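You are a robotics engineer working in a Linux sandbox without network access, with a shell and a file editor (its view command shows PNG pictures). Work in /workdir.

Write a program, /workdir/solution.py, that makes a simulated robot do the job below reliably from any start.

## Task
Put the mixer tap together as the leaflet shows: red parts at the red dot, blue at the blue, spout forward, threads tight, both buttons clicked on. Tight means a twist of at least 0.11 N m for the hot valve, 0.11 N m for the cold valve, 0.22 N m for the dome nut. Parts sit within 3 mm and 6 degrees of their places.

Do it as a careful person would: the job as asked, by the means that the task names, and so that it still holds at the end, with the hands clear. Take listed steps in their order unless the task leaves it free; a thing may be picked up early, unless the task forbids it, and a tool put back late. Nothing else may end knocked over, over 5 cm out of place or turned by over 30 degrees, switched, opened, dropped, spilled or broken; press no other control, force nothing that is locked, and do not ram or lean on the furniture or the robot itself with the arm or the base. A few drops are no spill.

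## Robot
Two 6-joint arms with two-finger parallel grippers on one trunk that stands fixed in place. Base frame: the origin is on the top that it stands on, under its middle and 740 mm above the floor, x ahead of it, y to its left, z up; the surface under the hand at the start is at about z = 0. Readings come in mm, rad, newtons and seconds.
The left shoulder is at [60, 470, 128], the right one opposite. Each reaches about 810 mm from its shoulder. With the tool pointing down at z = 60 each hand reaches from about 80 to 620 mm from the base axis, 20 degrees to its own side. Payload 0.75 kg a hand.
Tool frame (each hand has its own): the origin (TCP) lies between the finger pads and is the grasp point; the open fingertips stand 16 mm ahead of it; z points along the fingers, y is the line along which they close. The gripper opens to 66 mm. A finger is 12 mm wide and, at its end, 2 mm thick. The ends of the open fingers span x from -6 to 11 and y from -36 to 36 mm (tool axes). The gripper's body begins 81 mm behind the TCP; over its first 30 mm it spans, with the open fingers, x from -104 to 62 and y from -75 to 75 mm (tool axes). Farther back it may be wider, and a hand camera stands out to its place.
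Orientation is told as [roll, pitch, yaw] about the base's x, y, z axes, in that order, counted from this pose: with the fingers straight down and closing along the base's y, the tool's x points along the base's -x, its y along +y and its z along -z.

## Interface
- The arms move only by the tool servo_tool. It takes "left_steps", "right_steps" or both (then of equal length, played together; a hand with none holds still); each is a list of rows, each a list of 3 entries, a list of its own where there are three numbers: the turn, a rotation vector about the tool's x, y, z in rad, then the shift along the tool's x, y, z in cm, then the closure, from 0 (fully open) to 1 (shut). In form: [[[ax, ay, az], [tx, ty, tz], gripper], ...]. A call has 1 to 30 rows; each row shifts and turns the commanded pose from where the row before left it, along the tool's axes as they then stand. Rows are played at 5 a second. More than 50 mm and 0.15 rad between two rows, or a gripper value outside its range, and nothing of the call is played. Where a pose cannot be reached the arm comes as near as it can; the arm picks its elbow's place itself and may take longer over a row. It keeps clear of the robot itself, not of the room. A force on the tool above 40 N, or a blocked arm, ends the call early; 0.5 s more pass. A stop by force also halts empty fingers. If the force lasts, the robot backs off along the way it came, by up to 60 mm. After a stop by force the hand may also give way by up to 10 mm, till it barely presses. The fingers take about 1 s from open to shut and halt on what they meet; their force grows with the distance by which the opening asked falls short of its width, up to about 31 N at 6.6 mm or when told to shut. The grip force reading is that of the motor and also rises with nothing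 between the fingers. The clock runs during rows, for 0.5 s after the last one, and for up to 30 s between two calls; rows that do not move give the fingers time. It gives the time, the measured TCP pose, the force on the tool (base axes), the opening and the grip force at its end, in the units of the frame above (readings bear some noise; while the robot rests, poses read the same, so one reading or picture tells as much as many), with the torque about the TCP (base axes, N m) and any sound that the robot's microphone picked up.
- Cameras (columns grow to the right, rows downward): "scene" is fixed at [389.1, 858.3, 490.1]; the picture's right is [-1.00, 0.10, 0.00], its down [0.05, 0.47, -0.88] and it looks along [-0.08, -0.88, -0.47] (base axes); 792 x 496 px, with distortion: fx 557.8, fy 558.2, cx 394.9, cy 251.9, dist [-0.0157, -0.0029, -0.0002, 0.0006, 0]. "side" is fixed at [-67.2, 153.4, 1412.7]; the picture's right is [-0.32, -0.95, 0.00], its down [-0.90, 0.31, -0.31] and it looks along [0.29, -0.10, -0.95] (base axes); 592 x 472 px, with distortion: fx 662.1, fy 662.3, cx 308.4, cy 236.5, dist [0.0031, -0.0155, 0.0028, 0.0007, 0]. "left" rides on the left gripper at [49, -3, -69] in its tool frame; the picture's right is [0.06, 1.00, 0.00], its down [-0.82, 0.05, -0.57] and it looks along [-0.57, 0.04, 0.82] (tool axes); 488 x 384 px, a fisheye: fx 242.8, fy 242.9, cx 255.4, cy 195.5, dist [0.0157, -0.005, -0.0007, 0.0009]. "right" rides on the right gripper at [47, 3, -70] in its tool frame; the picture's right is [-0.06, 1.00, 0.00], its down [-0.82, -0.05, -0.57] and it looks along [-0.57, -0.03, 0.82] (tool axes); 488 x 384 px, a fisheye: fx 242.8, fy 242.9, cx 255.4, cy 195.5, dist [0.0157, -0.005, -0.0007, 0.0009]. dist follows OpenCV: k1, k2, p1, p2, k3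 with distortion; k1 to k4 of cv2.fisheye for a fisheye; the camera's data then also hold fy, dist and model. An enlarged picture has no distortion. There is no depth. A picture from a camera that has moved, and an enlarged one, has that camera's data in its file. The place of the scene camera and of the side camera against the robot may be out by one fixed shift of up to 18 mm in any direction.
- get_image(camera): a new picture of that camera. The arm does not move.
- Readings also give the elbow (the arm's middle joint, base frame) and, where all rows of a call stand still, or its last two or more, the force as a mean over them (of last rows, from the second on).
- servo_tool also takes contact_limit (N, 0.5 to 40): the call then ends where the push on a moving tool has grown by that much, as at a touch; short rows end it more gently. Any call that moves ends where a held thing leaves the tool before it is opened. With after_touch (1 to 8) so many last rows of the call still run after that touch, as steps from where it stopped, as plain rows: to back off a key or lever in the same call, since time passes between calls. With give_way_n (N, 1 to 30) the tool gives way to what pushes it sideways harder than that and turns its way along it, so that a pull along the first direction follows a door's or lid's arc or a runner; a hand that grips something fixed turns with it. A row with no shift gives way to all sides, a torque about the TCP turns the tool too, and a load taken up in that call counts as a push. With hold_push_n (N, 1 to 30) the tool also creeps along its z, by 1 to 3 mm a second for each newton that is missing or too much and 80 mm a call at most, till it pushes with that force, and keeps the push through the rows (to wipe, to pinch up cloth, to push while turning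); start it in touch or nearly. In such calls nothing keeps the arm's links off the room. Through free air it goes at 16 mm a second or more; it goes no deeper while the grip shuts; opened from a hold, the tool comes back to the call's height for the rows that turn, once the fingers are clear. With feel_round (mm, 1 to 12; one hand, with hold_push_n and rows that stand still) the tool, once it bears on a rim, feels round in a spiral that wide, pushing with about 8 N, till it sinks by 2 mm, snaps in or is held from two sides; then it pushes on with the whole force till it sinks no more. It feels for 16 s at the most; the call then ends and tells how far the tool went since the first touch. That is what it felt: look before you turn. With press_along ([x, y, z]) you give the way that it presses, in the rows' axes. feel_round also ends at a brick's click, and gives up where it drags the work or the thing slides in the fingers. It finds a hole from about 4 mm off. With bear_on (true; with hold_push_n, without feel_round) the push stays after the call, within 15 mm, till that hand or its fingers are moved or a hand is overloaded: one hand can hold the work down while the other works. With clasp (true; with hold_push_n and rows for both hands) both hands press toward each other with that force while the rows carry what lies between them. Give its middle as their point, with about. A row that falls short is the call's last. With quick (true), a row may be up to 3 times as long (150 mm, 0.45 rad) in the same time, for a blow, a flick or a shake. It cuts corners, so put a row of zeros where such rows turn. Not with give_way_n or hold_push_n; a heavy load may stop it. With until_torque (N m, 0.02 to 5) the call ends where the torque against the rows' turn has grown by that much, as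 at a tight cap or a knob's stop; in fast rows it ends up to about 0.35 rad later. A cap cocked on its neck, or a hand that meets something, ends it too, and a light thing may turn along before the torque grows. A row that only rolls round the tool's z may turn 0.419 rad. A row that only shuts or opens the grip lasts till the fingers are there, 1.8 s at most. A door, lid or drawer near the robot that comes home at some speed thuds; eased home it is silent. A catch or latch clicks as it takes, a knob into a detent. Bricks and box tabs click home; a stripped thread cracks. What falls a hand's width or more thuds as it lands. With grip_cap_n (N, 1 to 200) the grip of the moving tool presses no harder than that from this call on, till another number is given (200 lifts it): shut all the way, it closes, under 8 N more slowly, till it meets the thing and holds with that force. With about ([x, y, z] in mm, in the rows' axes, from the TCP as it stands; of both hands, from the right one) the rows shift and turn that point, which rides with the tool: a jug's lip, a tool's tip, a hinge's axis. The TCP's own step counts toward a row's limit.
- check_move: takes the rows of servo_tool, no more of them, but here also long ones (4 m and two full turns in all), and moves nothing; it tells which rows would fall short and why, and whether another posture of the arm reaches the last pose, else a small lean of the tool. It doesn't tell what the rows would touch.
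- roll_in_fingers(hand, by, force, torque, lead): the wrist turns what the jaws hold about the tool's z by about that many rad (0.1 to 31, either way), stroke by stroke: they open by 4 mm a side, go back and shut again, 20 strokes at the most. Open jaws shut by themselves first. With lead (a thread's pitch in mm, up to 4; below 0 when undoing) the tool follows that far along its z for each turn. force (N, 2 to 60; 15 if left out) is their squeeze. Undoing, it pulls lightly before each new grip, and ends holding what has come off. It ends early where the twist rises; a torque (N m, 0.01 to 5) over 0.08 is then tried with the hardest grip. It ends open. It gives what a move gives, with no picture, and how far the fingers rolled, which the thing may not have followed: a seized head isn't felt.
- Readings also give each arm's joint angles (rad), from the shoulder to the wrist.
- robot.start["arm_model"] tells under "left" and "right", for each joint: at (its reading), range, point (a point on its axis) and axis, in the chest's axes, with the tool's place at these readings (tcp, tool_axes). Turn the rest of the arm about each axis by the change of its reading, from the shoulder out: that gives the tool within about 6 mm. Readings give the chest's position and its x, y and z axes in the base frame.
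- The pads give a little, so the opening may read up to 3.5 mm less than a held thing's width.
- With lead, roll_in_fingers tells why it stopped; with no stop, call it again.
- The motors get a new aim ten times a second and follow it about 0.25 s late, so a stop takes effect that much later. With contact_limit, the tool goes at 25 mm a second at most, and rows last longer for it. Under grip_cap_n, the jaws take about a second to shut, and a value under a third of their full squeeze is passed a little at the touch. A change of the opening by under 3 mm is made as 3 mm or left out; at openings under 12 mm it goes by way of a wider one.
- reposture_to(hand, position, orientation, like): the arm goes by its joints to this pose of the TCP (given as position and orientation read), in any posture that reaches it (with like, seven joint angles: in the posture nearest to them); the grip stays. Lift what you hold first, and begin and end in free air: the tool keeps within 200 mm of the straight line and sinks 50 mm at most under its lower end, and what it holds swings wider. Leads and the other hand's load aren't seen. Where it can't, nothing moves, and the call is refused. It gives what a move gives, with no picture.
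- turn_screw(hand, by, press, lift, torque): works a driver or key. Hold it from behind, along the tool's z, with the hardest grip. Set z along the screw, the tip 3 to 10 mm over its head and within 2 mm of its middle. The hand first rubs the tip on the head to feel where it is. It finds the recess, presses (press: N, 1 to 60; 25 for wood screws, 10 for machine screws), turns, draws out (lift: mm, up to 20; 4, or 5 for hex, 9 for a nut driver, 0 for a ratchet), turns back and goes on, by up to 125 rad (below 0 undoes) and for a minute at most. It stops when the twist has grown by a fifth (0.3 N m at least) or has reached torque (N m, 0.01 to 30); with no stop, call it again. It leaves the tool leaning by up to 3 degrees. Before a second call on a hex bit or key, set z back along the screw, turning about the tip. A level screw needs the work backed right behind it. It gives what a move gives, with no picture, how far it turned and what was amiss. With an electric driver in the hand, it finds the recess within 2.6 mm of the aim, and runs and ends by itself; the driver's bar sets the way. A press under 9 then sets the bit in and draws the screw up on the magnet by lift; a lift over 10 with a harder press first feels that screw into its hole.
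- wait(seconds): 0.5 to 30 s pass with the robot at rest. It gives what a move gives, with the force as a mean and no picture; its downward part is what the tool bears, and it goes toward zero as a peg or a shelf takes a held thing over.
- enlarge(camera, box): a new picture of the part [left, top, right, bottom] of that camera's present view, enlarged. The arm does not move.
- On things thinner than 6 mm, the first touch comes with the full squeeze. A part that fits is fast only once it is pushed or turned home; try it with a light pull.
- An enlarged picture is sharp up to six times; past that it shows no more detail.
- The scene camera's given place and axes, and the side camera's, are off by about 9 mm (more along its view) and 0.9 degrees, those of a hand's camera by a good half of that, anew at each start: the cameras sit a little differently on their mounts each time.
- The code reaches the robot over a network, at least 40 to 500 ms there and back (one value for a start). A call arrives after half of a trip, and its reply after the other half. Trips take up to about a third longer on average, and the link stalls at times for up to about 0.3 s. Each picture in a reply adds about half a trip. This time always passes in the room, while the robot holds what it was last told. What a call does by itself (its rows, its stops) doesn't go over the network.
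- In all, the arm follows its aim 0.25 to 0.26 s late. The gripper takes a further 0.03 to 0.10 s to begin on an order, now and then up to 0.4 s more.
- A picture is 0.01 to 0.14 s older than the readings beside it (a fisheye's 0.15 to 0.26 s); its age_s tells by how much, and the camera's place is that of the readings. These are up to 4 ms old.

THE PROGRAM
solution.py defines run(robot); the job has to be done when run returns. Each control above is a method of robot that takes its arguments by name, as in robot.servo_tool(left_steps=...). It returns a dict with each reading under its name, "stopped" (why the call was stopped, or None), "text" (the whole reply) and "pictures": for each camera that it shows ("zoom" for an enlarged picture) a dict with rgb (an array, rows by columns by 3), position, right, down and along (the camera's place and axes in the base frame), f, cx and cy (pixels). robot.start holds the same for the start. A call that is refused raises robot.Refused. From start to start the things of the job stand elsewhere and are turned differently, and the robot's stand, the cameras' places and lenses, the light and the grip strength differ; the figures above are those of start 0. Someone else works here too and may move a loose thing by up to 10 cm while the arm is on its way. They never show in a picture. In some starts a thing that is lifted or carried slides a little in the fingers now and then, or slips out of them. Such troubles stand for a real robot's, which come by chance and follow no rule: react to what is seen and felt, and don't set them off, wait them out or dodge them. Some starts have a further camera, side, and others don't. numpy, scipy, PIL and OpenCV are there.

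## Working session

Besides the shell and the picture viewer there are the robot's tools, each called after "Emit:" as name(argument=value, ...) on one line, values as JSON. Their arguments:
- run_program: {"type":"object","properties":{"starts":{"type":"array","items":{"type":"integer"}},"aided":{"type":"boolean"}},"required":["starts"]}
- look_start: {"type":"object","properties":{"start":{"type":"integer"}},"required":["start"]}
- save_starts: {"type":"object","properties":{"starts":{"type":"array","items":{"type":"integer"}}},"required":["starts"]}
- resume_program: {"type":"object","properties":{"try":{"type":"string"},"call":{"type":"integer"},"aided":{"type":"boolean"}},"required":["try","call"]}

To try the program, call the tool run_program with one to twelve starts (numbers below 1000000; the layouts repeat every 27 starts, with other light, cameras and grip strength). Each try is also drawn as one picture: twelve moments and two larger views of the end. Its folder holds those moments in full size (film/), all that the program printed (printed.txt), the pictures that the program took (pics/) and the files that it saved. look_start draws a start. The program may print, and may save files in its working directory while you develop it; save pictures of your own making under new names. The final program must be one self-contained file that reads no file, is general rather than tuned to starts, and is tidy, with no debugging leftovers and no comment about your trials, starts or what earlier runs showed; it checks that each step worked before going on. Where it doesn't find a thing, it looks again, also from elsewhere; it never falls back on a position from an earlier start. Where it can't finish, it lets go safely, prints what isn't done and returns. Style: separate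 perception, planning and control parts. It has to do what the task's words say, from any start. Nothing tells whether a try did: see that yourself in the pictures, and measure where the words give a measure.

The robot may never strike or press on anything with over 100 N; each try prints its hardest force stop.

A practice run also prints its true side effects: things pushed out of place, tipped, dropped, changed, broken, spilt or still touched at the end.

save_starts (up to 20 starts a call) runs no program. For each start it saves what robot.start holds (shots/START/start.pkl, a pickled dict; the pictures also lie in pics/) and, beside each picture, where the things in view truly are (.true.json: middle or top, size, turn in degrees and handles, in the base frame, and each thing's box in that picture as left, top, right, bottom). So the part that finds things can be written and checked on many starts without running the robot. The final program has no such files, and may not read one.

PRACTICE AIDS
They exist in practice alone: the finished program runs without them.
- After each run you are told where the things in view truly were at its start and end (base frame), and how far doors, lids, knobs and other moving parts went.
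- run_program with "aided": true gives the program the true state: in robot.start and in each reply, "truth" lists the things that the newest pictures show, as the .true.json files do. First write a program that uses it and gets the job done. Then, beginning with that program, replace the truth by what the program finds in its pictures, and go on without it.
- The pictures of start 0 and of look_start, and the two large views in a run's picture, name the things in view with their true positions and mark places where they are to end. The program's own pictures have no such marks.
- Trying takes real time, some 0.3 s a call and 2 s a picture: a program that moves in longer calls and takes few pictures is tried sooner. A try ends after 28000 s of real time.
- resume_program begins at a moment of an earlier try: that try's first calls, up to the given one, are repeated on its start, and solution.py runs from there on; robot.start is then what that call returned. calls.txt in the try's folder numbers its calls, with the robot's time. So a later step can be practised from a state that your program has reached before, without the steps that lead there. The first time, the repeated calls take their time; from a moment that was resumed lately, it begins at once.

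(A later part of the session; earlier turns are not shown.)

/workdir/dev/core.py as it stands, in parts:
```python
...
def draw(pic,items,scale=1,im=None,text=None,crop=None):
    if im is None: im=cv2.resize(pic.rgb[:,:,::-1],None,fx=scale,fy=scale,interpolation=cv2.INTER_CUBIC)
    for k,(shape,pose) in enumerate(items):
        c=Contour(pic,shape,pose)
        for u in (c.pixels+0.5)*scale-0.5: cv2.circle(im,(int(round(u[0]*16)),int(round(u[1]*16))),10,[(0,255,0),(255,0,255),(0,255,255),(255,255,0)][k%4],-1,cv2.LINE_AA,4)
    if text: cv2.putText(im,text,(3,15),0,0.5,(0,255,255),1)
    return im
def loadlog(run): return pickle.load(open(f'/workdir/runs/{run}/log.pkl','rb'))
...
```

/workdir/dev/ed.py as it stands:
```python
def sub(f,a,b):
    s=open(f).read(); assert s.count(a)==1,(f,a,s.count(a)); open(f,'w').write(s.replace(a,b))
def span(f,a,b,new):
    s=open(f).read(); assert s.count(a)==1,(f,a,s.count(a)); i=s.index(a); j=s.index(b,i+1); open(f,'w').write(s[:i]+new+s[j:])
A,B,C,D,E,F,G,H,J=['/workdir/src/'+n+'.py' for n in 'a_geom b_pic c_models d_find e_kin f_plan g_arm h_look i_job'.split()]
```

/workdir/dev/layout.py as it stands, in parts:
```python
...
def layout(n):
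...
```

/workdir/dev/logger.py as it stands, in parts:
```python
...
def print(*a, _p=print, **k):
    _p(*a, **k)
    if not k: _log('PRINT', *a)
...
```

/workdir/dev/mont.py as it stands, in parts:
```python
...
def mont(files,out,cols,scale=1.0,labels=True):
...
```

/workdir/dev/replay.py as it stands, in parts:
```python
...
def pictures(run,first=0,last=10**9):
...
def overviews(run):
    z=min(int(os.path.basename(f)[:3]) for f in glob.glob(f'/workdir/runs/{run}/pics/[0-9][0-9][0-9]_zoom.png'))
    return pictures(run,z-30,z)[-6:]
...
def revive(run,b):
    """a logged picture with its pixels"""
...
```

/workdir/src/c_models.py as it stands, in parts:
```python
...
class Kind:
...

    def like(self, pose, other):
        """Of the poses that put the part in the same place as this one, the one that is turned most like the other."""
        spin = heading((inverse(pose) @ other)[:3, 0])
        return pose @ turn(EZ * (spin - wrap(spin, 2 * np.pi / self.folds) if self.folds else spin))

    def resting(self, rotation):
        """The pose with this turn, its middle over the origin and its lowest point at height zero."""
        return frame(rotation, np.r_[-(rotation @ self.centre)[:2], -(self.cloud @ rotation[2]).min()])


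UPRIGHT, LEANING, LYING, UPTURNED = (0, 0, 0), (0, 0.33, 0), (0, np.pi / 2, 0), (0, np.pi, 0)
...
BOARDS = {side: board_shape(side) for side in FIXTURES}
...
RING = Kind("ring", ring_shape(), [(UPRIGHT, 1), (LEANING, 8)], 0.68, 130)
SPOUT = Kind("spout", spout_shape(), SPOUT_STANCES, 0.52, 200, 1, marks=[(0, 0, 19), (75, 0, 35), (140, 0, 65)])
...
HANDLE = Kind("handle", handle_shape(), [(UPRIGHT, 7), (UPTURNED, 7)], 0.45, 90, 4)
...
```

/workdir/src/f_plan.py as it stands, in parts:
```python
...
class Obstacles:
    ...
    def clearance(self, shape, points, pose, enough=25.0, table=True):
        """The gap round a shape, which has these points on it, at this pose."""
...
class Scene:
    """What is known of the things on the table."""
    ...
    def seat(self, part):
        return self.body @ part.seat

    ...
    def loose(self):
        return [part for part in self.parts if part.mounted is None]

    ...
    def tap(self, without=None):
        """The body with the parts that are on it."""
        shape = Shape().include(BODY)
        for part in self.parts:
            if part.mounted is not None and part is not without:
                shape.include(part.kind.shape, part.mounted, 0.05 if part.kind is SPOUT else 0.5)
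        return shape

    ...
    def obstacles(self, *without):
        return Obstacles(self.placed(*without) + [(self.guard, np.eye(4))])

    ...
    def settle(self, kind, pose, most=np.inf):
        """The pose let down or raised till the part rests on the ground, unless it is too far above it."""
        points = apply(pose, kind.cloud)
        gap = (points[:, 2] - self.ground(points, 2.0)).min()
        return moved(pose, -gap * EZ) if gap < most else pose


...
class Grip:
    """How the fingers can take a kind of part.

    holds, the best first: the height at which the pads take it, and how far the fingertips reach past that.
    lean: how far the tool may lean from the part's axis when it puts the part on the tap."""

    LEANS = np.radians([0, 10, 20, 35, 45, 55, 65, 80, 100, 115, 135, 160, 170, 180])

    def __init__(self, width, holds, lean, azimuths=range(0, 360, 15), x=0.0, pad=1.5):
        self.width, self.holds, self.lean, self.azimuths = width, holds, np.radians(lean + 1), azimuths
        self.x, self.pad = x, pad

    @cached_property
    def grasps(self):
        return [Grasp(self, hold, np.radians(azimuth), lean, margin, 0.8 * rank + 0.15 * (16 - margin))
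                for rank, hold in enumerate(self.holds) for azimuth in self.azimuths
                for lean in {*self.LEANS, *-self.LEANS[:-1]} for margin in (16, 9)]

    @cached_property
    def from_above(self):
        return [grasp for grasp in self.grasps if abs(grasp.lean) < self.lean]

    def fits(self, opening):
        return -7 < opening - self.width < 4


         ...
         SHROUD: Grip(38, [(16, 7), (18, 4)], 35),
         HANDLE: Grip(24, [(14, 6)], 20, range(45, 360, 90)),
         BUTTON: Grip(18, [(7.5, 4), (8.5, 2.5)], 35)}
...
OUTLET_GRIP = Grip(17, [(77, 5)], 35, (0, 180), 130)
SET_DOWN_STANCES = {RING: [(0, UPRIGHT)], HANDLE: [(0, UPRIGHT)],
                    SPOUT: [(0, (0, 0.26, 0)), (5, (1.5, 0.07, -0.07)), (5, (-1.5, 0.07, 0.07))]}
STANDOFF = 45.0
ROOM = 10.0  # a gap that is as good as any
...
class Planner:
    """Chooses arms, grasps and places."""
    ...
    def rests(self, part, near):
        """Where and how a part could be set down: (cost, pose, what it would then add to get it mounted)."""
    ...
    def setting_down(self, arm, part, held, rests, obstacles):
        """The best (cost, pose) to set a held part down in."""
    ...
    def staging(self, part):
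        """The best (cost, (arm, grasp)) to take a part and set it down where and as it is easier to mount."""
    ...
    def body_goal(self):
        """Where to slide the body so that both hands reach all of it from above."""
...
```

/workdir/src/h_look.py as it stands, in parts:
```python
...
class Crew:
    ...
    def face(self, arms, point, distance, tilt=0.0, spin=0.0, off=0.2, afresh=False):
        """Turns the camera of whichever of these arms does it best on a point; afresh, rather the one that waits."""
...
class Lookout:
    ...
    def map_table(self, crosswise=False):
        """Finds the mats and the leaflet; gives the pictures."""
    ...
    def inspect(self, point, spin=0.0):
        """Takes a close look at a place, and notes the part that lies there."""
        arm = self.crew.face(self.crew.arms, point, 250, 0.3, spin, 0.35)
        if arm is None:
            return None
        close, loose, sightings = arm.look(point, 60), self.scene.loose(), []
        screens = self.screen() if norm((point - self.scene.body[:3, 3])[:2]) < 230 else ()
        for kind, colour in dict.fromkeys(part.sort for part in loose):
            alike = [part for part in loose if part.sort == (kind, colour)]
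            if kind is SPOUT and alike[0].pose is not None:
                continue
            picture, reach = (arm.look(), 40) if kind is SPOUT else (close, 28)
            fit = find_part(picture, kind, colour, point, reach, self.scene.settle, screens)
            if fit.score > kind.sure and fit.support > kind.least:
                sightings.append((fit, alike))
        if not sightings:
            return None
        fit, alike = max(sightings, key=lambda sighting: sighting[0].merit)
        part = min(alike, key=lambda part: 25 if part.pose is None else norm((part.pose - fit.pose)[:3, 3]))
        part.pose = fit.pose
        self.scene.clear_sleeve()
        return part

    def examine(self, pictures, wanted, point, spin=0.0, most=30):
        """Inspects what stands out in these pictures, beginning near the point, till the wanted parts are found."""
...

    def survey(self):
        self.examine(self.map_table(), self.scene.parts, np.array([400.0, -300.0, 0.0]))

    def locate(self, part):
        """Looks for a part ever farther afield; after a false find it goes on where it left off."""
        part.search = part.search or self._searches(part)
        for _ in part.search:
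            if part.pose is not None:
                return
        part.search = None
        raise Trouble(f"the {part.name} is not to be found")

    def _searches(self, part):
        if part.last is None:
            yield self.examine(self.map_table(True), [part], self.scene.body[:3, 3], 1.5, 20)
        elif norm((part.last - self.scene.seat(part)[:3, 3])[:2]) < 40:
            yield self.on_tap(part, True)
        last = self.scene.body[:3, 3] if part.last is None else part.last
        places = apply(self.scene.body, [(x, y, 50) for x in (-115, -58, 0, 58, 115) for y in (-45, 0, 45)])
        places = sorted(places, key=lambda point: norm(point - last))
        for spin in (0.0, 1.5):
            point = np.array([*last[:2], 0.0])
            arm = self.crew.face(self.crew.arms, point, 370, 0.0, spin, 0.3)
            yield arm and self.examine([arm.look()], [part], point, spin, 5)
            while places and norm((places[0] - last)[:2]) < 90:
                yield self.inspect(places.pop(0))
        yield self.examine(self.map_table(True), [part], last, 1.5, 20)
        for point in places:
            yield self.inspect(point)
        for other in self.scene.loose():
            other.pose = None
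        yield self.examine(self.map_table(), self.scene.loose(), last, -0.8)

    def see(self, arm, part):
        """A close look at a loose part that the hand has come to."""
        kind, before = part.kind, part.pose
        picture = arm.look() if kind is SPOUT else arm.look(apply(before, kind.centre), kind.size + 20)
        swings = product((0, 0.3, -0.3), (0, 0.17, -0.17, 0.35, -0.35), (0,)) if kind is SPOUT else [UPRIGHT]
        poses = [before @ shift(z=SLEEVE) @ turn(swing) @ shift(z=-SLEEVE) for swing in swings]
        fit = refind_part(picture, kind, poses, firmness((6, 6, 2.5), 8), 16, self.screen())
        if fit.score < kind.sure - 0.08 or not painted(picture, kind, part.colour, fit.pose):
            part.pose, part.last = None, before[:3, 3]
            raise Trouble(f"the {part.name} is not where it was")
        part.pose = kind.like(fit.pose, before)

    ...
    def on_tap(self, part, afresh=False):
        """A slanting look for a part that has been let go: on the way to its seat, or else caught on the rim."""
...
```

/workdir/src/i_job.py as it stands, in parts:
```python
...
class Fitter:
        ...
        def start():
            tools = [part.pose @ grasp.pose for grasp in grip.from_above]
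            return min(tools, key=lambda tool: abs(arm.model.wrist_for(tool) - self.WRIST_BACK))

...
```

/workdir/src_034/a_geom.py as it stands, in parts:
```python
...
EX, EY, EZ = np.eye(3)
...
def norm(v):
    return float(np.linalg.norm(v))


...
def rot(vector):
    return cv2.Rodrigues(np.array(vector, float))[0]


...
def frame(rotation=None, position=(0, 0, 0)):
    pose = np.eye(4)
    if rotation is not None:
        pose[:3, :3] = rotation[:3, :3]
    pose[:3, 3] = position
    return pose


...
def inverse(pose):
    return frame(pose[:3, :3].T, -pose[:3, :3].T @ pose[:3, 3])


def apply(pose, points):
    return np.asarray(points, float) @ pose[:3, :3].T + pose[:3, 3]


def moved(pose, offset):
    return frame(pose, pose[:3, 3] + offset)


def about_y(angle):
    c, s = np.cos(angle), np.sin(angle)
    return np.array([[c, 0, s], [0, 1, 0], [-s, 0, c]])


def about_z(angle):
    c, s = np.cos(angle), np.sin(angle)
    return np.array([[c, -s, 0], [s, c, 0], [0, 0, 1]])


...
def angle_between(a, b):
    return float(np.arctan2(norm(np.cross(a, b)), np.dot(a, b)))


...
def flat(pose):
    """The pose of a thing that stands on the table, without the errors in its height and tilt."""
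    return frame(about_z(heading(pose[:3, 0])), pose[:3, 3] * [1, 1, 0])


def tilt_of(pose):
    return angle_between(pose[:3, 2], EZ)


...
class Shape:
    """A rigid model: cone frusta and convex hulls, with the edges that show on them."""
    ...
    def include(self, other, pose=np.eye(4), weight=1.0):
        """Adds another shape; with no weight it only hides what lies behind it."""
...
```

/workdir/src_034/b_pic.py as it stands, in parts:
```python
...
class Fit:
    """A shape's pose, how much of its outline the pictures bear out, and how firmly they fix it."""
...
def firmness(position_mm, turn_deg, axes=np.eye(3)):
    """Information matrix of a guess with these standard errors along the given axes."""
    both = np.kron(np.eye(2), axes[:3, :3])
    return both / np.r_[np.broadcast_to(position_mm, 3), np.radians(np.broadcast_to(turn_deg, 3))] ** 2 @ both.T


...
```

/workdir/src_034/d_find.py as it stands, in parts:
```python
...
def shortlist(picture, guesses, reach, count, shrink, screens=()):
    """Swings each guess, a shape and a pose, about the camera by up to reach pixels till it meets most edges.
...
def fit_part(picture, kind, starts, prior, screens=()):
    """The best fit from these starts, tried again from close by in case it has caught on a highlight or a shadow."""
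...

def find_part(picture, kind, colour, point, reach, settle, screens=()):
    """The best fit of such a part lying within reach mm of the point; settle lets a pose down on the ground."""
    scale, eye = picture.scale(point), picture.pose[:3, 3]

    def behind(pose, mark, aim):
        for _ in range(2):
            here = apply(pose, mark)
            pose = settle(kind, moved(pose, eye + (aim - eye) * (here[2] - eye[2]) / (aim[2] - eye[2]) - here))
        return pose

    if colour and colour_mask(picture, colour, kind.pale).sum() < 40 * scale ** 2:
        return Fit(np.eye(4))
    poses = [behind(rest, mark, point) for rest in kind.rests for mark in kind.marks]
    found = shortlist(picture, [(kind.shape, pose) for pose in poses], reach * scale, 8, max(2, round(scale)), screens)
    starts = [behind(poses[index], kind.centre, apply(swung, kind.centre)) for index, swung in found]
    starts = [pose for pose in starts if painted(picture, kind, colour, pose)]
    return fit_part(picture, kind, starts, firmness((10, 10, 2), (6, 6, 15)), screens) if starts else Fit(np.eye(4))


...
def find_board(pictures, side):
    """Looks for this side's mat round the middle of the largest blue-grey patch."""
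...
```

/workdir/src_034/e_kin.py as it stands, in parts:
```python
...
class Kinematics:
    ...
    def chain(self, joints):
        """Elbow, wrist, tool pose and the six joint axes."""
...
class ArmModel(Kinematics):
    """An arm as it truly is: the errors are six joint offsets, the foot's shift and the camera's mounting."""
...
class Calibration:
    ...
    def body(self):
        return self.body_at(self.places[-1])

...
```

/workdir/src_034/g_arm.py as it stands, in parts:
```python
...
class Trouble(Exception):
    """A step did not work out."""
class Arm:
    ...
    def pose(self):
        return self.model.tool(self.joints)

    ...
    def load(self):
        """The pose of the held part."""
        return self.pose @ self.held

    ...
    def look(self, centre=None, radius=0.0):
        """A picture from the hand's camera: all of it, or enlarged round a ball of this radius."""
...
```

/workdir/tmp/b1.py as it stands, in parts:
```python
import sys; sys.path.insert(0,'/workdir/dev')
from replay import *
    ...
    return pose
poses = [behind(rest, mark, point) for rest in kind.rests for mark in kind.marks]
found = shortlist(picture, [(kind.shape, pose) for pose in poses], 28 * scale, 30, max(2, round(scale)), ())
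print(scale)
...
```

View /workdir/tmp/m.png

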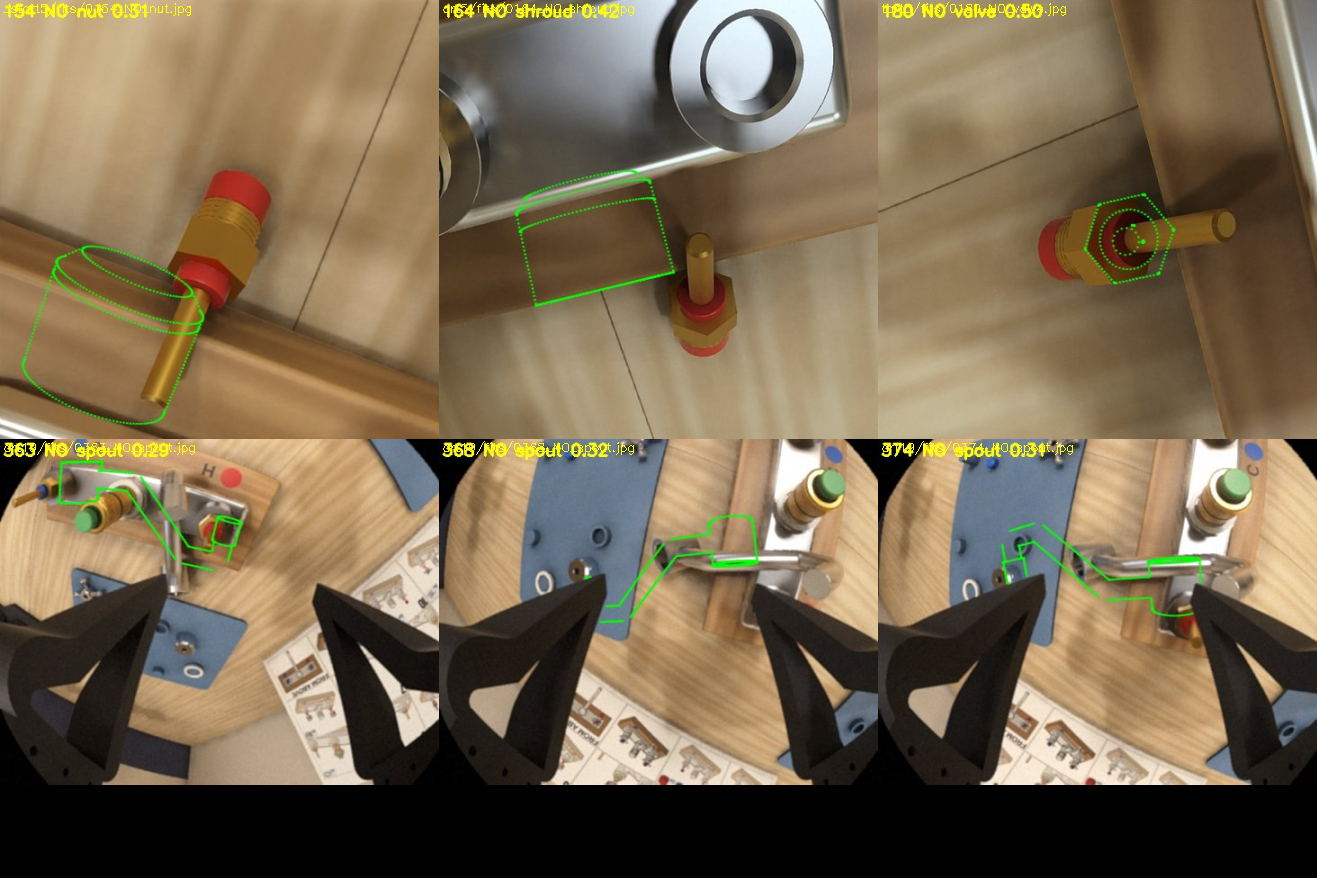

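```bash
cd /workdir && for d in runs/03[1-5]_*; do echo "$d: $(grep -c -i 'STOPPED.*\(left\|slip\)' $d/log.txt 2>/dev/null) $(grep -h 'STOPPED\|HEARD.*thud' $d/log.txt 2>/dev/null | grep -v -i 'torque' | cut -c1-90 | tr '\n' '|' | cut -c1-330)"; done; cat src/g_arm.py
```

```text
runs/031_start68:  
runs/032_start75: 5 [232 468s] STOPPED stopped in row 2 (left hand): it sank and bears again, or is held from |[561 974s] STOPPED stopped in row 2 (right hand): it sank and bears again, or is held from|[618 1064s] STOPPED stopped in row 2 (right hand): it sank and bears again, or is held fro|[675 1158s] STOPPED stopped in row 2 (left hand): it sank
runs/032_start76: 3 [410 785s] STOPPED stopped in row 2 (left hand): it sank and bears again, or is held from |[601 1115s] STOPPED stopped in row 2 (left hand): it sank and bears again, or is held from|[670 1236s] STOPPED stopped in row 3 (right hand): the force on the tool passed its limit |[697 1288s] STOPPED stopped in row 2 (right hand): it san
runs/033_start76:  
runs/034_start77: 1 [89 204s] STOPPED stopped in row 5 (right hand): the force on the tool passed its limit at|[698 1301s] STOPPED stopped in row 3 (right hand): the force on the tool passed its limit |
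runs/034_start78: 3 
runs/034_start79: 2 [352 730s] STOPPED stopped in row 2 (left hand): it sank and bears again, or is held from |
runs/034_start80: 2 
runs/034_start90: 0 
runs/034_start95: 2 
runs/035_start100: 3 
runs/035_start103: 1 
runs/035_start107: 3 
runs/035_start120: 1 
runs/035_start83: 2 
runs/035_start84: 5 [158 294s] STOPPED stopped in row 1 (left hand): the held thing left the tool; the command|[608 1038s] STOPPED stopped in row 4 (left hand): the held thing left the tool; the comman|
runs/035_start85: 3 
runs/035_start88: 2 
runs/035_start91: 2 [227 427s] STOPPED stopped in row 2 (right hand): it sank and bears again, or is held from|[412 707s] STOPPED stopped in row 8 (right hand): the held thing left the tool; the comman|
runs/035_start96: 4 [340 606s] STOPPED stopped in row 2 (right hand): it sank and bears again, or is held from|[561 964s] STOPPED stopped in row 5 (left hand): the held thing left the tool; the command|
runs/035_start97: 1 
runs/035_start98: 3 
# ======================================================================================
# Control: one arm
# ======================================================================================

FRICTION = np.array([2.5, 11.0, 8.0, 3.0, 3.7, 3.0]) * 1e-3  # rad by which each joint trails its command
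STIFFNESS = np.array([70.0, 265.0, 250.0, 70.0, 200.0, 9.0])  # N m / rad


class Trouble(Exception):
    """A step did not work out."""


class Arm:
    """Moves one arm to true poses, leading each soft joint by what it has been seen to trail."""

    def __init__(self, robot, hand):
        self.robot, self.hand = robot, hand
        self.model = ArmModel(robot.start, hand)
        self.side = np.sign(self.model.shoulder[1])
        self.closure = 0.0
        self.part, self.held = None, None  # what the fingers hold, and its pose in the tool's frame
        self.clicks = 0
        self.read(robot.start)
        self.take_up()

    def read(self, reply):
        self.reply = reply
        angles = np.array(reply[self.hand + "_joint angles"])[JOINTS]
        self.joints = self.model.backward(read_pose(reply, self.hand), angles)
        self.opening = reply[self.hand + "_width"]
        self.clicks += any(sound in str(reply.get("heard")) for sound in ("click", "snap"))

    @property
    def pose(self):
        return self.model.tool(self.joints)

    @property
    def load(self):
        """The pose of the held part."""
        return self.pose @ self.held

    @property
    def wrist(self):
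        """The last joint's angle, counted the way that tightens a screw."""
        return self.joints[5] * self.model.signs[5]

    @property
    def twist(self):
        """The torque (N m) of the last joint, counted the way that tightens a screw."""
        return -read_pose(self.reply, self.hand)[:3, 2] @ self.reply[self.hand + "_ft_torque"]

    def rates(self, point):
        """How fast a point of the tool moves with each joint."""
        rates = self.model.jacobian(self.joints)
        return rates[:3] + np.cross(rates[3:].T, self.pose[:3, :3] @ point).T

    def take_up(self):
        """At the start and after a stop the robot's command is the one that holds the arm where it is."""
        self.way = np.zeros(6)  # the way that each joint last turned
        self.slack = np.zeros(6)  # how far the joints are seen to trail beyond their sag and friction
        self.reckon(self.joints + np.eye(6)[5] * self.model.signs[5] * self.twist / STIFFNESS[5])

    def reckon(self, aim):
        """Takes the robot's command, to which all rows are added, to be this aim."""
        self.aim, self.command = aim, self.model.forward(aim - self.model.sag(aim))

    def play(self, aims, **options):
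        """Sends these aims of the joints, one a row; gives the reason for a stop, if there was one."""
        rows = []
        for aim in aims:
            before = self.command
            self.reckon(aim)
            step = inverse(before) @ self.command
            count = int(max(norm(step[:3, 3]) / 48, norm(rotvec(step)) / 0.145)) + 1
            part, ahead = rotvec(step) / count, step[:3, 3] / count / 10
            rows += [[part.tolist(), (rot(-k * part) @ ahead).tolist(), self.closure] for k in range(count)]
        return self._send(rows, **options)

    def _send(self, rows, **options):
        for first in range(0, len(rows), 30):
            self.read(self.robot.servo_tool(**{self.hand + "_steps": rows[first:first + 30]}, **options))
            if self.reply["stopped"]:
                self.take_up()
                break
        return self.reply["stopped"]

    def roll(self, angle, step=0.4, **options):
        """Turns the last joint alone."""
        count = int(abs(angle) / step) + 1
        self.reckon(self.aim + np.eye(6)[5] * angle * self.model.signs[5])
        return self._send([[[0, 0, angle / count], [0, 0, 0], self.closure]] * count, **options)

    def follow(self, path, learn=True):
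        """Takes the joints through the path; in free air it learns how far they trail."""
        aims, last = [], self.joints
        for joints in path:
            moving = np.abs(joints - last) > 0.002
            self.way = np.where(moving, np.sign(joints - last), self.way)
            last = np.where(moving, joints, last)
            aims.append(joints + self.slack + self.way * FRICTION)
        stopped = self.play(aims)
        if stopped:
            raise Trouble(stopped)
        if learn:
            if norm((self.model.tool(path[-1]) - self.pose)[:3, 3]) > 30:
                raise Trouble(f"the {self.hand} hand does not get to where it was sent")
            self.slack = (self.slack + 0.7 * (path[-1] - self.joints).clip(-0.03, 0.03)).clip(-0.04, 0.04)

    def sweep(self, path):
        """A long way through free air; some of what is missed at its end is put down to a misreckoned command."""
        self.slack = np.zeros(6)
        self.follow(path)
        self.reckon(self.aim - 0.4 * self.slack)
        self.slack *= 0.6

    def straight(self, goal, step=12.0):
        """Joints along a straight line from here to the goal."""
        start, joints = self.pose, self.joints
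        change = difference(start, goal)
        count = int(max(norm(change[:3]) / step, norm(change[3:]) / (step / 200))) + 1
        path = []
        for share in np.arange(1, count + 1) / count:
            joints = self.model.joints_for(nudged(start, change * share), joints)
            path.append(joints)
        return path

    def move(self, goal, step=12.0, learn=True):
        self.follow(self.straight(goal, step), learn)

    def trim(self, point, goal, within=0.6, tries=5):
        """Brings a point of the tool over the goal by the wrist alone, which sticks least."""
        for _ in range(tries):
            miss = (goal - apply(self.pose, point))[:2]
            if norm(miss) < within:
                return
            if norm(miss) > 14:
                raise Trouble(f"the {self.hand} hand is held off its place")
            ease = np.array([0.1, 0.0, 0.15, 1.0, 1.0, 0.0])
            step = ease * np.linalg.lstsq(self.rates(point)[:2] * ease, miss, rcond=None)[0]
            way = np.where(np.abs(step) > 0.0015, np.sign(step), self.way)
            stopped = self.play([self.aim + 0.8 * step + 0.7 * (way - self.way) * FRICTION])
            if stopped:
                raise Trouble(stopped)
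            self.way = way
            self.slack = np.where(ease == 1, self.aim - self.joints - way * FRICTION, self.slack)

    def lean(self, joints, rows):
        """Aims at these joints, whatever holds the arm back."""
        lead = joints - self.joints
        self.way = np.sign(lead) * (np.abs(lead) > 0.004)
        goal = joints + self.slack + self.way * FRICTION
        return self.play([self.aim + (goal - self.aim) * (k + 1) / rows for k in range(rows)])

    def bend(self, force, point=(0, 0, 0)):
        """By how much the joints give when a point of the tool bears on something with this force."""
        return self.rates(point).T @ force / 1000 / STIFFNESS

    def push(self, force, point=(0, 0, 0), rows=3):
        return self.lean(self.joints + self.bend(force, point), rows)

    def drag(self, by):
        """Slides what the fingers hold over the table. The waist is weak, so the way zigzags along the arm."""
        start, force, by = self.pose, 13.0, by * [1, 1, 0]
        for _ in range(30):
            gone = (self.pose - start)[:3, 3] * [1, 1, 0]
            if norm(by - gone) < 9:
                return
            way = unit(by) * min(gone @ unit(by) + 25, norm(by)) - gone
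            out = unit((self.pose[:3, 3] - self.model.shoulder) * [1, 1, 0])
            aside = np.clip(way @ np.cross(EZ, out), -16, 16)
            step = np.cross(EZ, out) * aside + out * np.copysign(np.clip(abs(way @ out), abs(aside), 20), way @ out)
            goal = moved(start, gone + step + EZ)
            if self.lean(self.model.joints_for(goal, self.joints) + self.bend(force * unit(step), EZ * TIP), 5):
                return
            force = np.clip(force + 0.2 * (goal - self.pose)[:3, 3] @ unit(step), 6, 18)

    def feel(self, direction):
        """Bears on a rim, and feels round on it for the way in. Only a stop makes the robot's command known again."""
        way, still = self.pose[:3, :3].T @ direction, [0, 0, 0]
        if not self._send([[still, still, self.closure]] * 2, hold_push_n=8, feel_round=4, press_along=way.tolist()):
            self._send([[still, (way / 10).tolist(), self.closure]] * 15, contact_limit=0.5)
        self.take_up()

    def relax(self):
        """Stops leaning on anything."""
        self.push(np.zeros(3), rows=2)

    def spread(self, opening):
        """Sets the opening that the fingers take during the next move."""
        self.closure = float(np.clip(1 - opening / FULL_OPENING, 0, 1))

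    def grip(self, opening):
        self.spread(opening)
        self._send([[[0, 0, 0], [0, 0, 0], self.closure]])

    def look(self, centre=None, radius=0.0):
        """A picture from the hand's camera: all of it, or enlarged round a ball of this radius."""
        camera = self.model.camera(self.joints)
        if centre is None:
            reply = self.robot.get_image(camera=self.hand)
        else:
            lens, seen = self.model.lens, apply(inverse(camera), centre)
            half = max(radius * lens.focal[0] / norm(seen), 30)
            size = np.array([lens.width, lens.height])
            middle = lens.project(seen).clip(half / 2, size - half / 2)
            box = np.r_[(middle - half).clip(0), np.minimum(middle + half, size)]
            reply = self.robot.enlarge(camera=self.hand, box=[int(round(edge)) for edge in box])
        picture = Picture(next(iter(reply["pictures"].values())))
        picture.pose = camera @ inverse(self.model.forward(self.joints) @ self.model.told_mount) @ picture.told
        picture.screen = Shape().include(fingers_screen(self.opening), self.pose, 0)
        return picture
```

```bash
cd /workdir && rm -rf src_037 && cp -r src src_037 && cat > tmp/e1.py <<'EOF'
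import sys; sys.path.insert(0,'/workdir/dev')
from ed import *
sub(C,'''    def like(self, pose, other):''','''    @cached_property
    def tumbles(self):
        """Its rests, and every way in which it could have fallen against or across something."""
        spins = np.arange(0, 2 * np.pi / self.folds - 0.1, 0.5) if self.folds else (0,)
        return self.rests + [self.resting(about_z(k * np.pi / 12 + tilt) @ about_y(tilt) @ about_z(spin))
                             for k in range(24) for tilt in np.arange(0.35, 3, 0.35) for spin in spins]

    def like(self, pose, other):''')
sub(D,'''def find_part(picture, kind, colour, point, reach, settle, screens=()):''','''def find_part(picture, kind, colour, point, reach, settle, screens=(), fallen=False):''')
sub(D,'''for rest in kind.rests for mark in kind.marks]
    found = shortlist(picture, [(kind.shape, pose) for pose in poses], reach * scale, 8, max(2, round(scale)), screens)''',
'''for rest in (kind.tumbles if fallen else kind.rests) for mark in kind.marks]
    guesses = [(kind.shape, pose) for pose in poses]
    found = shortlist(picture, guesses, reach * scale, 60 if fallen else 20, max(2, round(scale)), screens)''')
sub(D,'''    return fit_part(picture, kind, starts, firmness((10, 10, 2), (6, 6, 15)), screens) if starts else Fit(np.eye(4))''',
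'''    prior = firmness((10, 10, 4), 12) if fallen else firmness((10, 10, 2), (6, 6, 15))
    return fit_part(picture, kind, starts, prior, screens) if starts else Fit(np.eye(4))''')
EOF
python tmp/e1.py; cat > tmp/t1.py <<'EOF'
import sys; sys.path.insert(0,'/workdir/dev')
from replay import *
import time
run,kname,lo,hi=sys.argv[1],sys.argv[2],int(sys.argv[3]),int(sys.argv[4]); d=loadlog(run)
K=globals()[kname]; col=sys.argv[5] if len(sys.argv)>5 else None
pics=overviews(run)
sc=Scene([ArmModel(pickle.load(open('/workdir/shots/0/start.pkl','rb')),h) for h in ('left','right')])
T=[f for f in d['fits'] if f[0]=='tap' and f[1]['n']<lo]
sc.body=d['body']; tap=Shape(); tap.__dict__.update(T[-1][3]); screens=[Shape().include(tap,sc.body,0)]
for side in (1,-1):
    f=find_board([p for p in pics if (p.hand=='left')==(side==1)],side); sc.furniture[BOARDS[side]]=flat(f.pose)
F=[f for f in d['fits'] if f[0]=='find' and lo<=f[1]['n']<=hi]
whole={p.n:p for p in pictures(run,lo-3,hi+12)} if K is SPOUT else {}
ims=[]
for f in F:
    p=revive(run,f[1])
    if K is SPOUT and p.fisheye is None: p=min(whole.values(),key=lambda q:norm(q.told[:3,3]-p.told[:3,3]))
    t=time.time(); r=find_part(p,K,col,f[4],40 if K is SPOUT else 28,sc.settle,screens,True)
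    print(p.n,f[4],f'{r.score:.2f} {r.support:.0f}',apply(r.pose,K.centre),round(tilt_of(r.pose)*57),r.pose[2,:3],f'{time.time()-t:.1f}s',flush=True)
    ims.append(draw(p,[(K.shape,r.pose)],1.0,text=f'{p.n} {r.score:.2f}'))
mont(ims[:6],'tmp/m_%s.png'%kname,3,0.9)
EOF
(python tmp/t1.py 037_start5 VALVE 150 181 red > tmp/o1.txt 2>&1 &) ; python tmp/t1.py 037_start19 SPOUT 358 378; cat tmp/o1.txt
```

```text
366 [311.07 -13.32  50.36] 0.63 79 [410.84   6.98 115.99] 105 [ 0.86 -0.44 -0.27] 18.7s
363 [365.81   2.59  50.71] 0.37 122 [329.59   2.91  82.54] 129 [ 0.72  0.28 -0.63] 19.5s
368 [345.91 -82.75  20.  ] 0.59 233 [307.61 -11.63  60.59] 131 [ 0.69 -0.29 -0.67] 19.9s
371 [ 335.3  -101.46   20.  ] 0.44 138 [336.04 -31.61  82.5 ] 45 [0.62 0.33 0.71] 19.7s
374 [330.31 -63.84  20.  ] 0.50 184 [308.2  -13.15  59.23] 130 [ 0.7  -0.28 -0.66] 19.9s
366 [323.78 -38.26  20.  ] 0.58 82 [328.83   6.74 152.24] 82 [-0.99 -0.07  0.13] 19.2s
154 [175.51  60.    20.  ] 0.81 240 [174.35  47.02  32.22] 45 [-0.59  0.39  0.71] 3.5s
156 [175.4   77.68  20.  ] 0.79 215 [174.49  46.86  31.65] 45 [-0.59  0.39  0.71] 3.5s
159 [ 211.86 -340.66   20.  ] 0.00 0 [ 0.  0. 37.] 0 [0. 0. 1.] 0.0s
161 [ 271.97 -469.84   20.  ] 0.00 0 [ 0.  0. 37.] 0 [0. 0. 1.] 0.0s
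164 [179.21  19.19  50.  ] 0.80 184 [171.82  44.96  33.85] 43 [-0.58  0.37  0.72] 3.4s
166 [176.8  -25.74  50.  ] 0.00 0 [ 0.  0. 37.] 0 [0. 0. 1.] 2.6s
168 [122.29  22.24  50.  ] 0.00 0 [ 0.  0. 37.] 0 [0. 0. 1.] 2.6s
170 [119.88 -22.69  50.  ] 0.25 60 [124.48 -59.7   61.66] 150 [-0.43  0.23 -0.87] 2.7s
172 [237.12  16.09  50.  ] 0.68 62 [239.47 -15.91  98.33] 159 [-0.34 -0.05 -0.94] 3.0s
174 [234.71 -28.85  50.  ] 0.60 60 [231.06 -36.07  94.89] 164 [-0.25  0.01 -0.97] 2.7s
176 [174.39 -70.68  50.  ] 0.26 59 [157.83 -71.01  62.54] 150 [-0.47  0.13 -0.87] 3.0s
180 [174.99  56.9   20.  ] 0.89 241 [172.16  44.45  30.38] 44 [-0.58  0.38  0.72] 3.3s
```

```bash
cd /workdir && ls tmp/hook*; for f in $(ls -t tmp/hook* | head -4); do echo "--- $f"; cat $f | head -20; done; sed -n 1,60p src/e_kin.py; cat build.py; sed -n 140,152p runs/037_start5/calls.txt | cut -c1-150
```

```text
tmp/hook_cm.py
tmp/hook_drop.py
tmp/hook_feel.py
tmp/hook_leaf.py
--- tmp/hook_drop.py
rng = np.random.default_rng(int(abs(robot.start['left_position'][0] * 1000 + robot.start['right_position'][1] * 77))); carried = set()
old_sweep = Arm.sweep
def sweep(a, path):
    if a.part and a.part not in carried:
        carried.add(a.part)
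        if rng.random() < 0.45:
            k = 1 + int(rng.random() * (len(path) - 1)); w = a.closure
            a.slack = np.zeros(6)
            rows = list(path[:k]); a.follow(rows, False)
            a.grip(GRIPS[a.part.kind].width + 14); a.grip(0)
            print('DROP', a.part.name, a.load[:3, 3].round())
            raise Trouble('dropped')
    old_sweep(a, path)
Arm.sweep = sweep
--- tmp/hook_leaf.py
_F.eyes.calibrate(); _F.eyes.map_table()
L = _F.scene.furniture[LEAFLET]
for y in (105, -105):
    for z in (190, 70):
        p = apply(L, (140 * z / 262, y, z))
        arm = _F.crew.face(_F.crew.arms, p, 260, 0.9, 0.0, 0.35)
        if arm:
            cv2.imwrite(f'leaf_{y}_{z}.png', arm.look(p, 110).rgb[:, :, ::-1])
return
--- tmp/hook_feel.py
_enter, _trim, _off = Fitter.enter, Arm.trim, [np.zeros(3), 0]
def _e(s, arm, part, feeling):
    _off[1] += 1; _off[0] = 0 * EZ if feeling else 2.6 * level(_off[1] * 2.3)
    try: return _enter(s, arm, part, True)
    finally: _off[0] = 0 * EZ
Fitter.enter = _e
Arm.trim = lambda a, p, g, *x: _trim(a, p, g + _off[0], *x)
--- tmp/hook_cm.py
arm = _F.crew.arms[1]; rng = np.random.default_rng(0); out = []
for k in range(260):
    tilt, az, spin = rng.uniform(0, 1.15), rng.uniform(-3.14, 3.14), rng.uniform(-3.14, 3.14)
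    R = about_z(az) @ about_y(tilt) @ about_z(spin) @ TOOL_DOWN
    p = np.array([rng.uniform(60, 300), rng.uniform(-520, 0), rng.uniform(15, 160)])
    pose = frame(R, p); q = arm.model.joints_for(pose)
    if arm.model.ease(q) < 0: continue
    a = arm.pose; rows = []
    for j in np.linspace(arm.joints, q, 21)[1:]:
        b = arm.model.forward(j); st = inverse(a) @ b; a = b
        rows.append([rotvec(st).tolist(), (st[:3, 3] / 10).tolist(), 0.5])
    try: r = robot.check_move(right_steps=rows); out.append((pose, q, r['text']))
    except Exception as e: out.append((pose, q, 'X' + str(e)))
pickle.dump(out, open('cm.pkl', 'wb')); return
# ======================================================================================
# Planning: kinematics
# ======================================================================================

JOINTS = [0, 1, 3, 4, 5, 6]  # the readings list a seventh joint that does not move


class Kinematics:
    """One arm as its readings describe it: waist, shoulder, elbow and a ball wrist."""

    def __init__(self, start, hand):
        model = start["arm_model"][hand]
        points, at = np.array(model["point"], float), np.array(model["at"])
        self.limits = np.array(model["range"])[JOINTS]
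        self.shoulder = points[1] + np.round(start["chest position"])
        self.signs = np.where([True, False, False, True, False, True], np.sign(model["axis"][0][2]), 1.0)
        self.upper, self.fore = norm(points[3] - points[1]), norm(points[5] - points[3])
        self.hand = norm(model["tcp"] - points[5])
        self.crook = np.arctan2((points[3] - points[1]) @ level(at[0] * self.signs[0]), points[3, 2] - points[1, 2]) - at[1]

    def chain(self, joints):
        """Elbow, wrist, tool pose and the six joint axes."""
        waist, shoulder, elbow, roll, pitch, twist = joints * self.signs
        plane = about_z(waist)
        elbow_at = self.shoulder + self.upper * plane @ about_y(shoulder + self.crook)[:, 2]
        forearm = plane @ about_y(shoulder + elbow) @ about_z(roll)
        wrist_at = elbow_at + self.fore * forearm[:, 2]
        tool = forearm @ about_y(pitch) @ about_z(twist)
        axes = np.array([EZ, plane[:, 1], plane[:, 1], forearm[:, 2], forearm[:, 1], tool[:, 2]])
        return elbow_at, wrist_at, frame(tool, wrist_at + self.hand * tool[:, 2]), axes * self.signs[:, None]

    def forward(self, joints):
        return self.chain(joints)[2]

    def jacobian(self, joints):
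        elbow, wrist, tool, axes = self.chain(joints)
        pivots = np.array([self.shoulder, self.shoulder, elbow, wrist, wrist, wrist])
        return np.vstack([np.cross(axes, tool[:3, 3] - pivots).T, axes.T])

    def sag(self, joints):
        """By how much (rad) the arm's weight bends each joint."""
        elbow, wrist, tool, axes = self.chain(joints)
        hand = tool[:3, 3] - wrist
        levers = [0 * EZ, 31 * (elbow - self.shoulder) + 28 * (wrist - self.shoulder), 27 * (wrist - elbow),
                  33 * hand, 15 * hand, 0 * EZ]
        return (np.cross(levers, -EZ) * axes).sum(1) * 1e-6

    def backward(self, pose, near=None):
        """Joint angles with the elbow up, as near to those given as can be; out of reach the arm is stretched."""
        reach = pose[:3, 3] - self.hand * pose[:3, 2] - self.shoulder
        waist, span = heading(reach), norm(reach)
        bend = np.arccos(np.clip((span ** 2 - self.upper ** 2 - self.fore ** 2) / (2 * self.upper * self.fore), -1, 1))
        rise = np.arctan2(np.hypot(reach[0], reach[1]), reach[2])
        rise -= np.arctan2(self.fore * np.sin(bend), self.upper + self.fore * np.cos(bend))
        wrist = (about_z(waist) @ about_y(rise + bend)).T @ pose[:3, :3]
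        pitch = np.arctan2(np.hypot(wrist[0, 2], wrist[1, 2]), wrist[2, 2])
        roll, twist = np.arctan2(wrist[1, 2], wrist[0, 2]), np.arctan2(wrist[2, 1], -wrist[2, 0])
        joints = np.array([waist, rise - self.crook, bend + self.crook, roll, pitch, twist]) * self.signs
        if near is None:
            return joints
import glob,sys,ast
parts=[open(f).read().strip('\n') for f in sorted(glob.glob('/workdir/src/*.py'))]
s='\n\n\n'.join(parts)+'\n'
if len(sys.argv)>1:
    d=open('/workdir/dev/logger.py').read()
    if len(sys.argv)>2: d=d.replace('#HOOK',open(sys.argv[2]).read().strip().replace('\n','\n        '))
    s+=d
ast.parse(s); open('/workdir/solution.py','w').write(s); print(s.count('\n'),'lines')
140 294.5 s servo_tool
141 295.4 s servo_tool
142 296.7 s servo_tool
143 298.0 s servo_tool
144 299.7 s servo_tool
145 306.1 s servo_tool
146 308.0 s servo_tool
147 309.3 s servo_tool
148 310.4 s servo_tool
149 311.5 s servo_tool
150 313.0 s servo_tool
151 318.1 s servo_tool
152 318.2 s get_image
```

```bash
cd /workdir && cat > tmp/e2.py <<'EOF'
import sys; sys.path.insert(0,'/workdir/dev')
from ed import *
sub(H,'''            fit = find_part(picture, kind, colour, point, reach, self.scene.settle, screens)
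''','''            fallen = any(part.pose is None and part.last is not None and norm((part.last - point)[:2]) < 170
                         for part in alike)
            fit = find_part(picture, kind, colour, point, reach, self.scene.settle, screens, fallen)
''')
span(H,'''    def survey(self):''','''    def see(self, arm, part):''','''    def survey(self):
        """Finds the parts; for any that it misses, it looks again from other sides."""
        parts, corner = self.scene.parts, np.array([400.0, -300.0, 0.0])
        self.examine(self.map_table(), parts, corner)
        if any(part.pose is None for part in parts):
            self.examine(self.map_table(True), parts, self.scene.body[:3, 3], 1.5, 15)

    def locate(self, part):
        """Looks for a part ever farther afield; after a false find it goes on where it left off."""
        part.search = part.search or chain(*(self._searches(part, spin) for spin in (0.0, 0.8, -1.5)))
        if not any(part.pose is not None for _ in part.search):
            raise Trouble(f"the {part.name} is not to be found")

    def _searches(self, part, spin):
        if part.last is None:
            yield self.examine(self.map_table(True), [part], self.scene.body[:3, 3], spin - 1.5, 20)
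        elif norm((part.last - self.scene.seat(part)[:3, 3])[:2]) < 40:
            yield self.on_tap(part, True)
        last = self.scene.body[:3, 3] if part.last is None else part.last
        places = apply(self.scene.body, [(x, y, 50) for x in (-115, -58, 0, 58, 115) for y in (-45, 0, 45)])
        places = sorted(places, key=lambda point: norm(point - last))
        for side in (spin, spin + 1.5):
            point = np.array([*last[:2], 0.0])
            arm = self.crew.face(self.crew.arms, point, 370, 0.0, side, 0.3)
            yield arm and self.examine([arm.look()], [part], point, side, 5)
            while places and norm((places[0] - last)[:2]) < 90:
                yield self.inspect(places.pop(0), spin)
        yield self.examine(self.map_table(True), [part], last, spin + 1.5, 20)
        for point in places:
            yield self.inspect(point, spin)
        for other in self.scene.loose():
            other.pose = None
        yield self.examine(self.map_table(), self.scene.loose(), last, spin - 0.8)

''')
sub(F,'''[0, 10, 20, 35, 45, 55, 65, 80, 100, 115, 135, 160, 170, 180]''','''[0, 10, 20, 35, 45, 55, 65, 80, 100, 115, 125, 135, 160, 170, 180]''')
sub(F,'''HANDLE: Grip(24, [(14, 6)], 20''','''HANDLE: Grip(24, [(14, 6), (4, 3)], 20''')
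sub(F,'''SET_DOWN_STANCES = {RING: [(0, UPRIGHT)], HANDLE: [(0, UPRIGHT)],
''','''SET_DOWN_STANCES = {RING: [(0, UPRIGHT)],
                    HANDLE: [(0, UPRIGHT), (8, (0, 1.3, 0)), (10, (0, 1.4, 0))],  # left on edge, it tips onto its foot
''')
EOF
python tmp/e2.py; cat tmp/p1.py | head -40; grep -n -E "hot handle" runs/037_start27/log.txt | sed -n 1,12p | cut -c1-200; sed -n 740,752p runs/037_start27/calls.txt
```

```text
import sys; sys.path.insert(0,'/workdir/dev')
from layout import *
import time
for n in map(int,sys.argv[1:]):
    sc,arms=layout(n); P=Planner(sc,arms); t0=time.time(); g=P.body_goal()
    print(n,'body',sc.body[:2,3],'->',g[:2,3],[round(norm((g[:3,3]-a.model.shoulder)[:2])) for a in arms],f'{time.time()-t0:.1f}s',end=' ')
    if g is not sc.body:
        c,o=P.dragging(g); print('drag',round(c,1),o and (o[0].hand,round(o[1].lean*57.3)),end=' ')
    sc.body=g; out=[]
    for p in sc.parts:
        t0=time.time(); tw=[q for q in sc.loose() if q.sort==p.sort and q.pose is not None]
        if not tw: out.append(p.name+' ?'); p.mounted=p.seat; continue
        c,o,q=min([(*P.mounting(p,q.pose,sc.obstacles(q),{}),q) for q in tw],key=lambda x:x[0]); p.pose,q.pose=q.pose,p.pose
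        s=f"{''.join(w[0] for w in p.name.split())}:"
        if o: s+=f"{o[0].hand[0]}{o[1].lean*57.3:.0f}/{c:.0f}"
        if c>9:
            c,o=P.staging(p); s+=' STAGE '+(f"{o[0].hand[0]}{o[1].lean*57.3:.0f}/{c:.0f}" if o else 'NONE')
        if time.time()-t0>3: s+=f'({time.time()-t0:.0f}s)'
        out.append(s); p.mounted=p.seat
    print(' '.join(out),flush=True)
34:[52 127s] inspect [ 129.4 -228.7   20. ] -> ('hot handle', array([ 129.3, -228.9,    0.4]), 0) ['handle 0.65 211', 'ring 0.18 65', 'shroud 0.21 50']
613:[734 1394s] ===== install hot handle real 1965
614:[734 1394s]  pick hot handle right at [ 129.3 -228.9    0.4] tilt 0 hold (14, 6) lean 0 open 40
620:[742 1406s] == offer  hot handle real 1977
624:[745 1414s] PRINT DROP hot handle [267. -50. 166.]
627:[746 1415s] ===== install hot handle real 1990
628:[746 1415s]  pick hot handle left at [114.1 222.4   1.7] tilt 0 hold (14, 6) lean -10 open 40
635:[756 1435s] == offer  hot handle real 2010
653:[778 1465s]   on tap hot handle [-0.   0.  -0.2] tilt 0.3 yaw 1
740 1402.5 s servo_tool
741 1403.8 s servo_tool
742 1405.6 s servo_tool
743 1411.4 s servo_tool
744 1412.6 s servo_tool
745 1414.1 s servo_tool
746 1415.3 s servo_tool
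747 1420.5 s servo_tool
748 1425.7 s servo_tool
749 1425.9 s enlarge
750 1427.6 s servo_tool
751 1428.6 s servo_tool
752 1429.6 s servo_tool
```

```bash
cd /workdir && cat > tmp/p2.py <<'EOF'
import sys; sys.path.insert(0,'/workdir/dev')
from layout import *
import time
rng=np.random.default_rng(1)
for n in map(int,sys.argv[1:]):
    sc,arms=layout(n); P=Planner(sc,arms); sc.body=P.body_goal()
    for p in sc.parts:
        if p.kind is HANDLE: break
        p.mounted=p.seat; p.pose=None
    for k in range(4):
        while True:
            pose=sc.settle(HANDLE,frame(about_z(rng.uniform(0,6.3))@rot(UPTURNED),(rng.uniform(100,400),rng.uniform(-300,300),30)))
            if pose[2,3]<30 and sc.obstacles(p).clearance(HANDLE.shape,HANDLE.cloud,moved(pose,EZ*6),10)>3: break
        p.pose=pose; t0=time.time()
        c,o=P.staging(p); s=f'{n} {pose[:3,3]} {c:.1f} '
        if o:
            arm,g=o; c2,q=P.setting_down(arm,p,inverse(g.pose),P.rests(p,pose[:3,3]),sc.obstacles(p))
            s+=f'{arm.hand} hold {g.hold} lean {g.lean*57.3:.0f} open {g.opening} -> tilt {tilt_of(q)*57.3:.0f} at {q[:3,3]} low {apply(q,HANDLE.cloud)[:,2].min():.1f} slant {angle_between((q@g.pose)[:3,2],-EZ)*57.3:.0f}'
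        print(s,f'{time.time()-t0:.0f}s',flush=True)
EOF
python tmp/p2.py 0 3 7
```

```text
0 [ 385.14 -213.5    25.45] 16.4 right hold (4, 3) lean 125 open 40 -> tilt 74 at [ 360.18 -291.66   33.75] low 14.9 slant 51 2s
0 [ 336.53 -118.08   20.  ] 18.8 right hold (4, 3) lean 125 open 33 -> tilt 74 at [ 285.18 -266.66   33.75] low 14.9 slant 51 2s
0 [178.69 150.22  20.  ] 26.4 left hold (4, 3) lean 125 open 40 -> tilt 74 at [ 415.   -140.36   25.75] low 6.9 slant 51 1s
0 [245.56 288.44  28.  ] 21.3 left hold (4, 3) lean -135 open 40 -> tilt 74 at [ 440.   -140.36   25.75] low 6.9 slant 61 1s
3 [148.2  281.96  20.  ] 18.1 left hold (4, 3) lean 125 open 40 -> tilt 74 at [390.   290.36  33.75] low 14.9 slant 51 3s
3 [283.9  250.38  28.  ] 16.6 left hold (4, 3) lean 125 open 40 -> tilt 74 at [231.66 220.18  33.75] low 14.9 slant 51 2s
3 [292.4  211.58  28.  ] 16.5 left hold (4, 3) lean 125 open 40 -> tilt 74 at [280.36 200.    33.75] low 14.9 slant 51 2s
3 [253.27 151.82  25.45] 16.2 left hold (4, 3) lean 125 open 40 -> tilt 74 at [255.36 200.    33.75] low 14.9 slant 51 2s
7 [345.89 109.97  20.  ] 17.1 left hold (4, 3) lean 125 open 40 -> tilt 74 at [410.18 291.66  33.75] low 14.9 slant 51 3s
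7 [124.47 213.14  20.  ] 17.1 left hold (4, 3) lean 125 open 40 -> tilt 74 at [294.82 433.34  33.75] low 14.9 slant 51 3s
7 [362.96 -16.85  20.  ] 17.2 left hold (4, 3) lean 125 open 40 -> tilt 74 at [469.82 308.34  33.75] low 14.9 slant 51 3s
7 [102.13  87.43  20.  ] 17.8 left hold (4, 3) lean 125 open 40 -> tilt 74 at [315.   365.36  33.75] low 14.9 slant 51 3s
```

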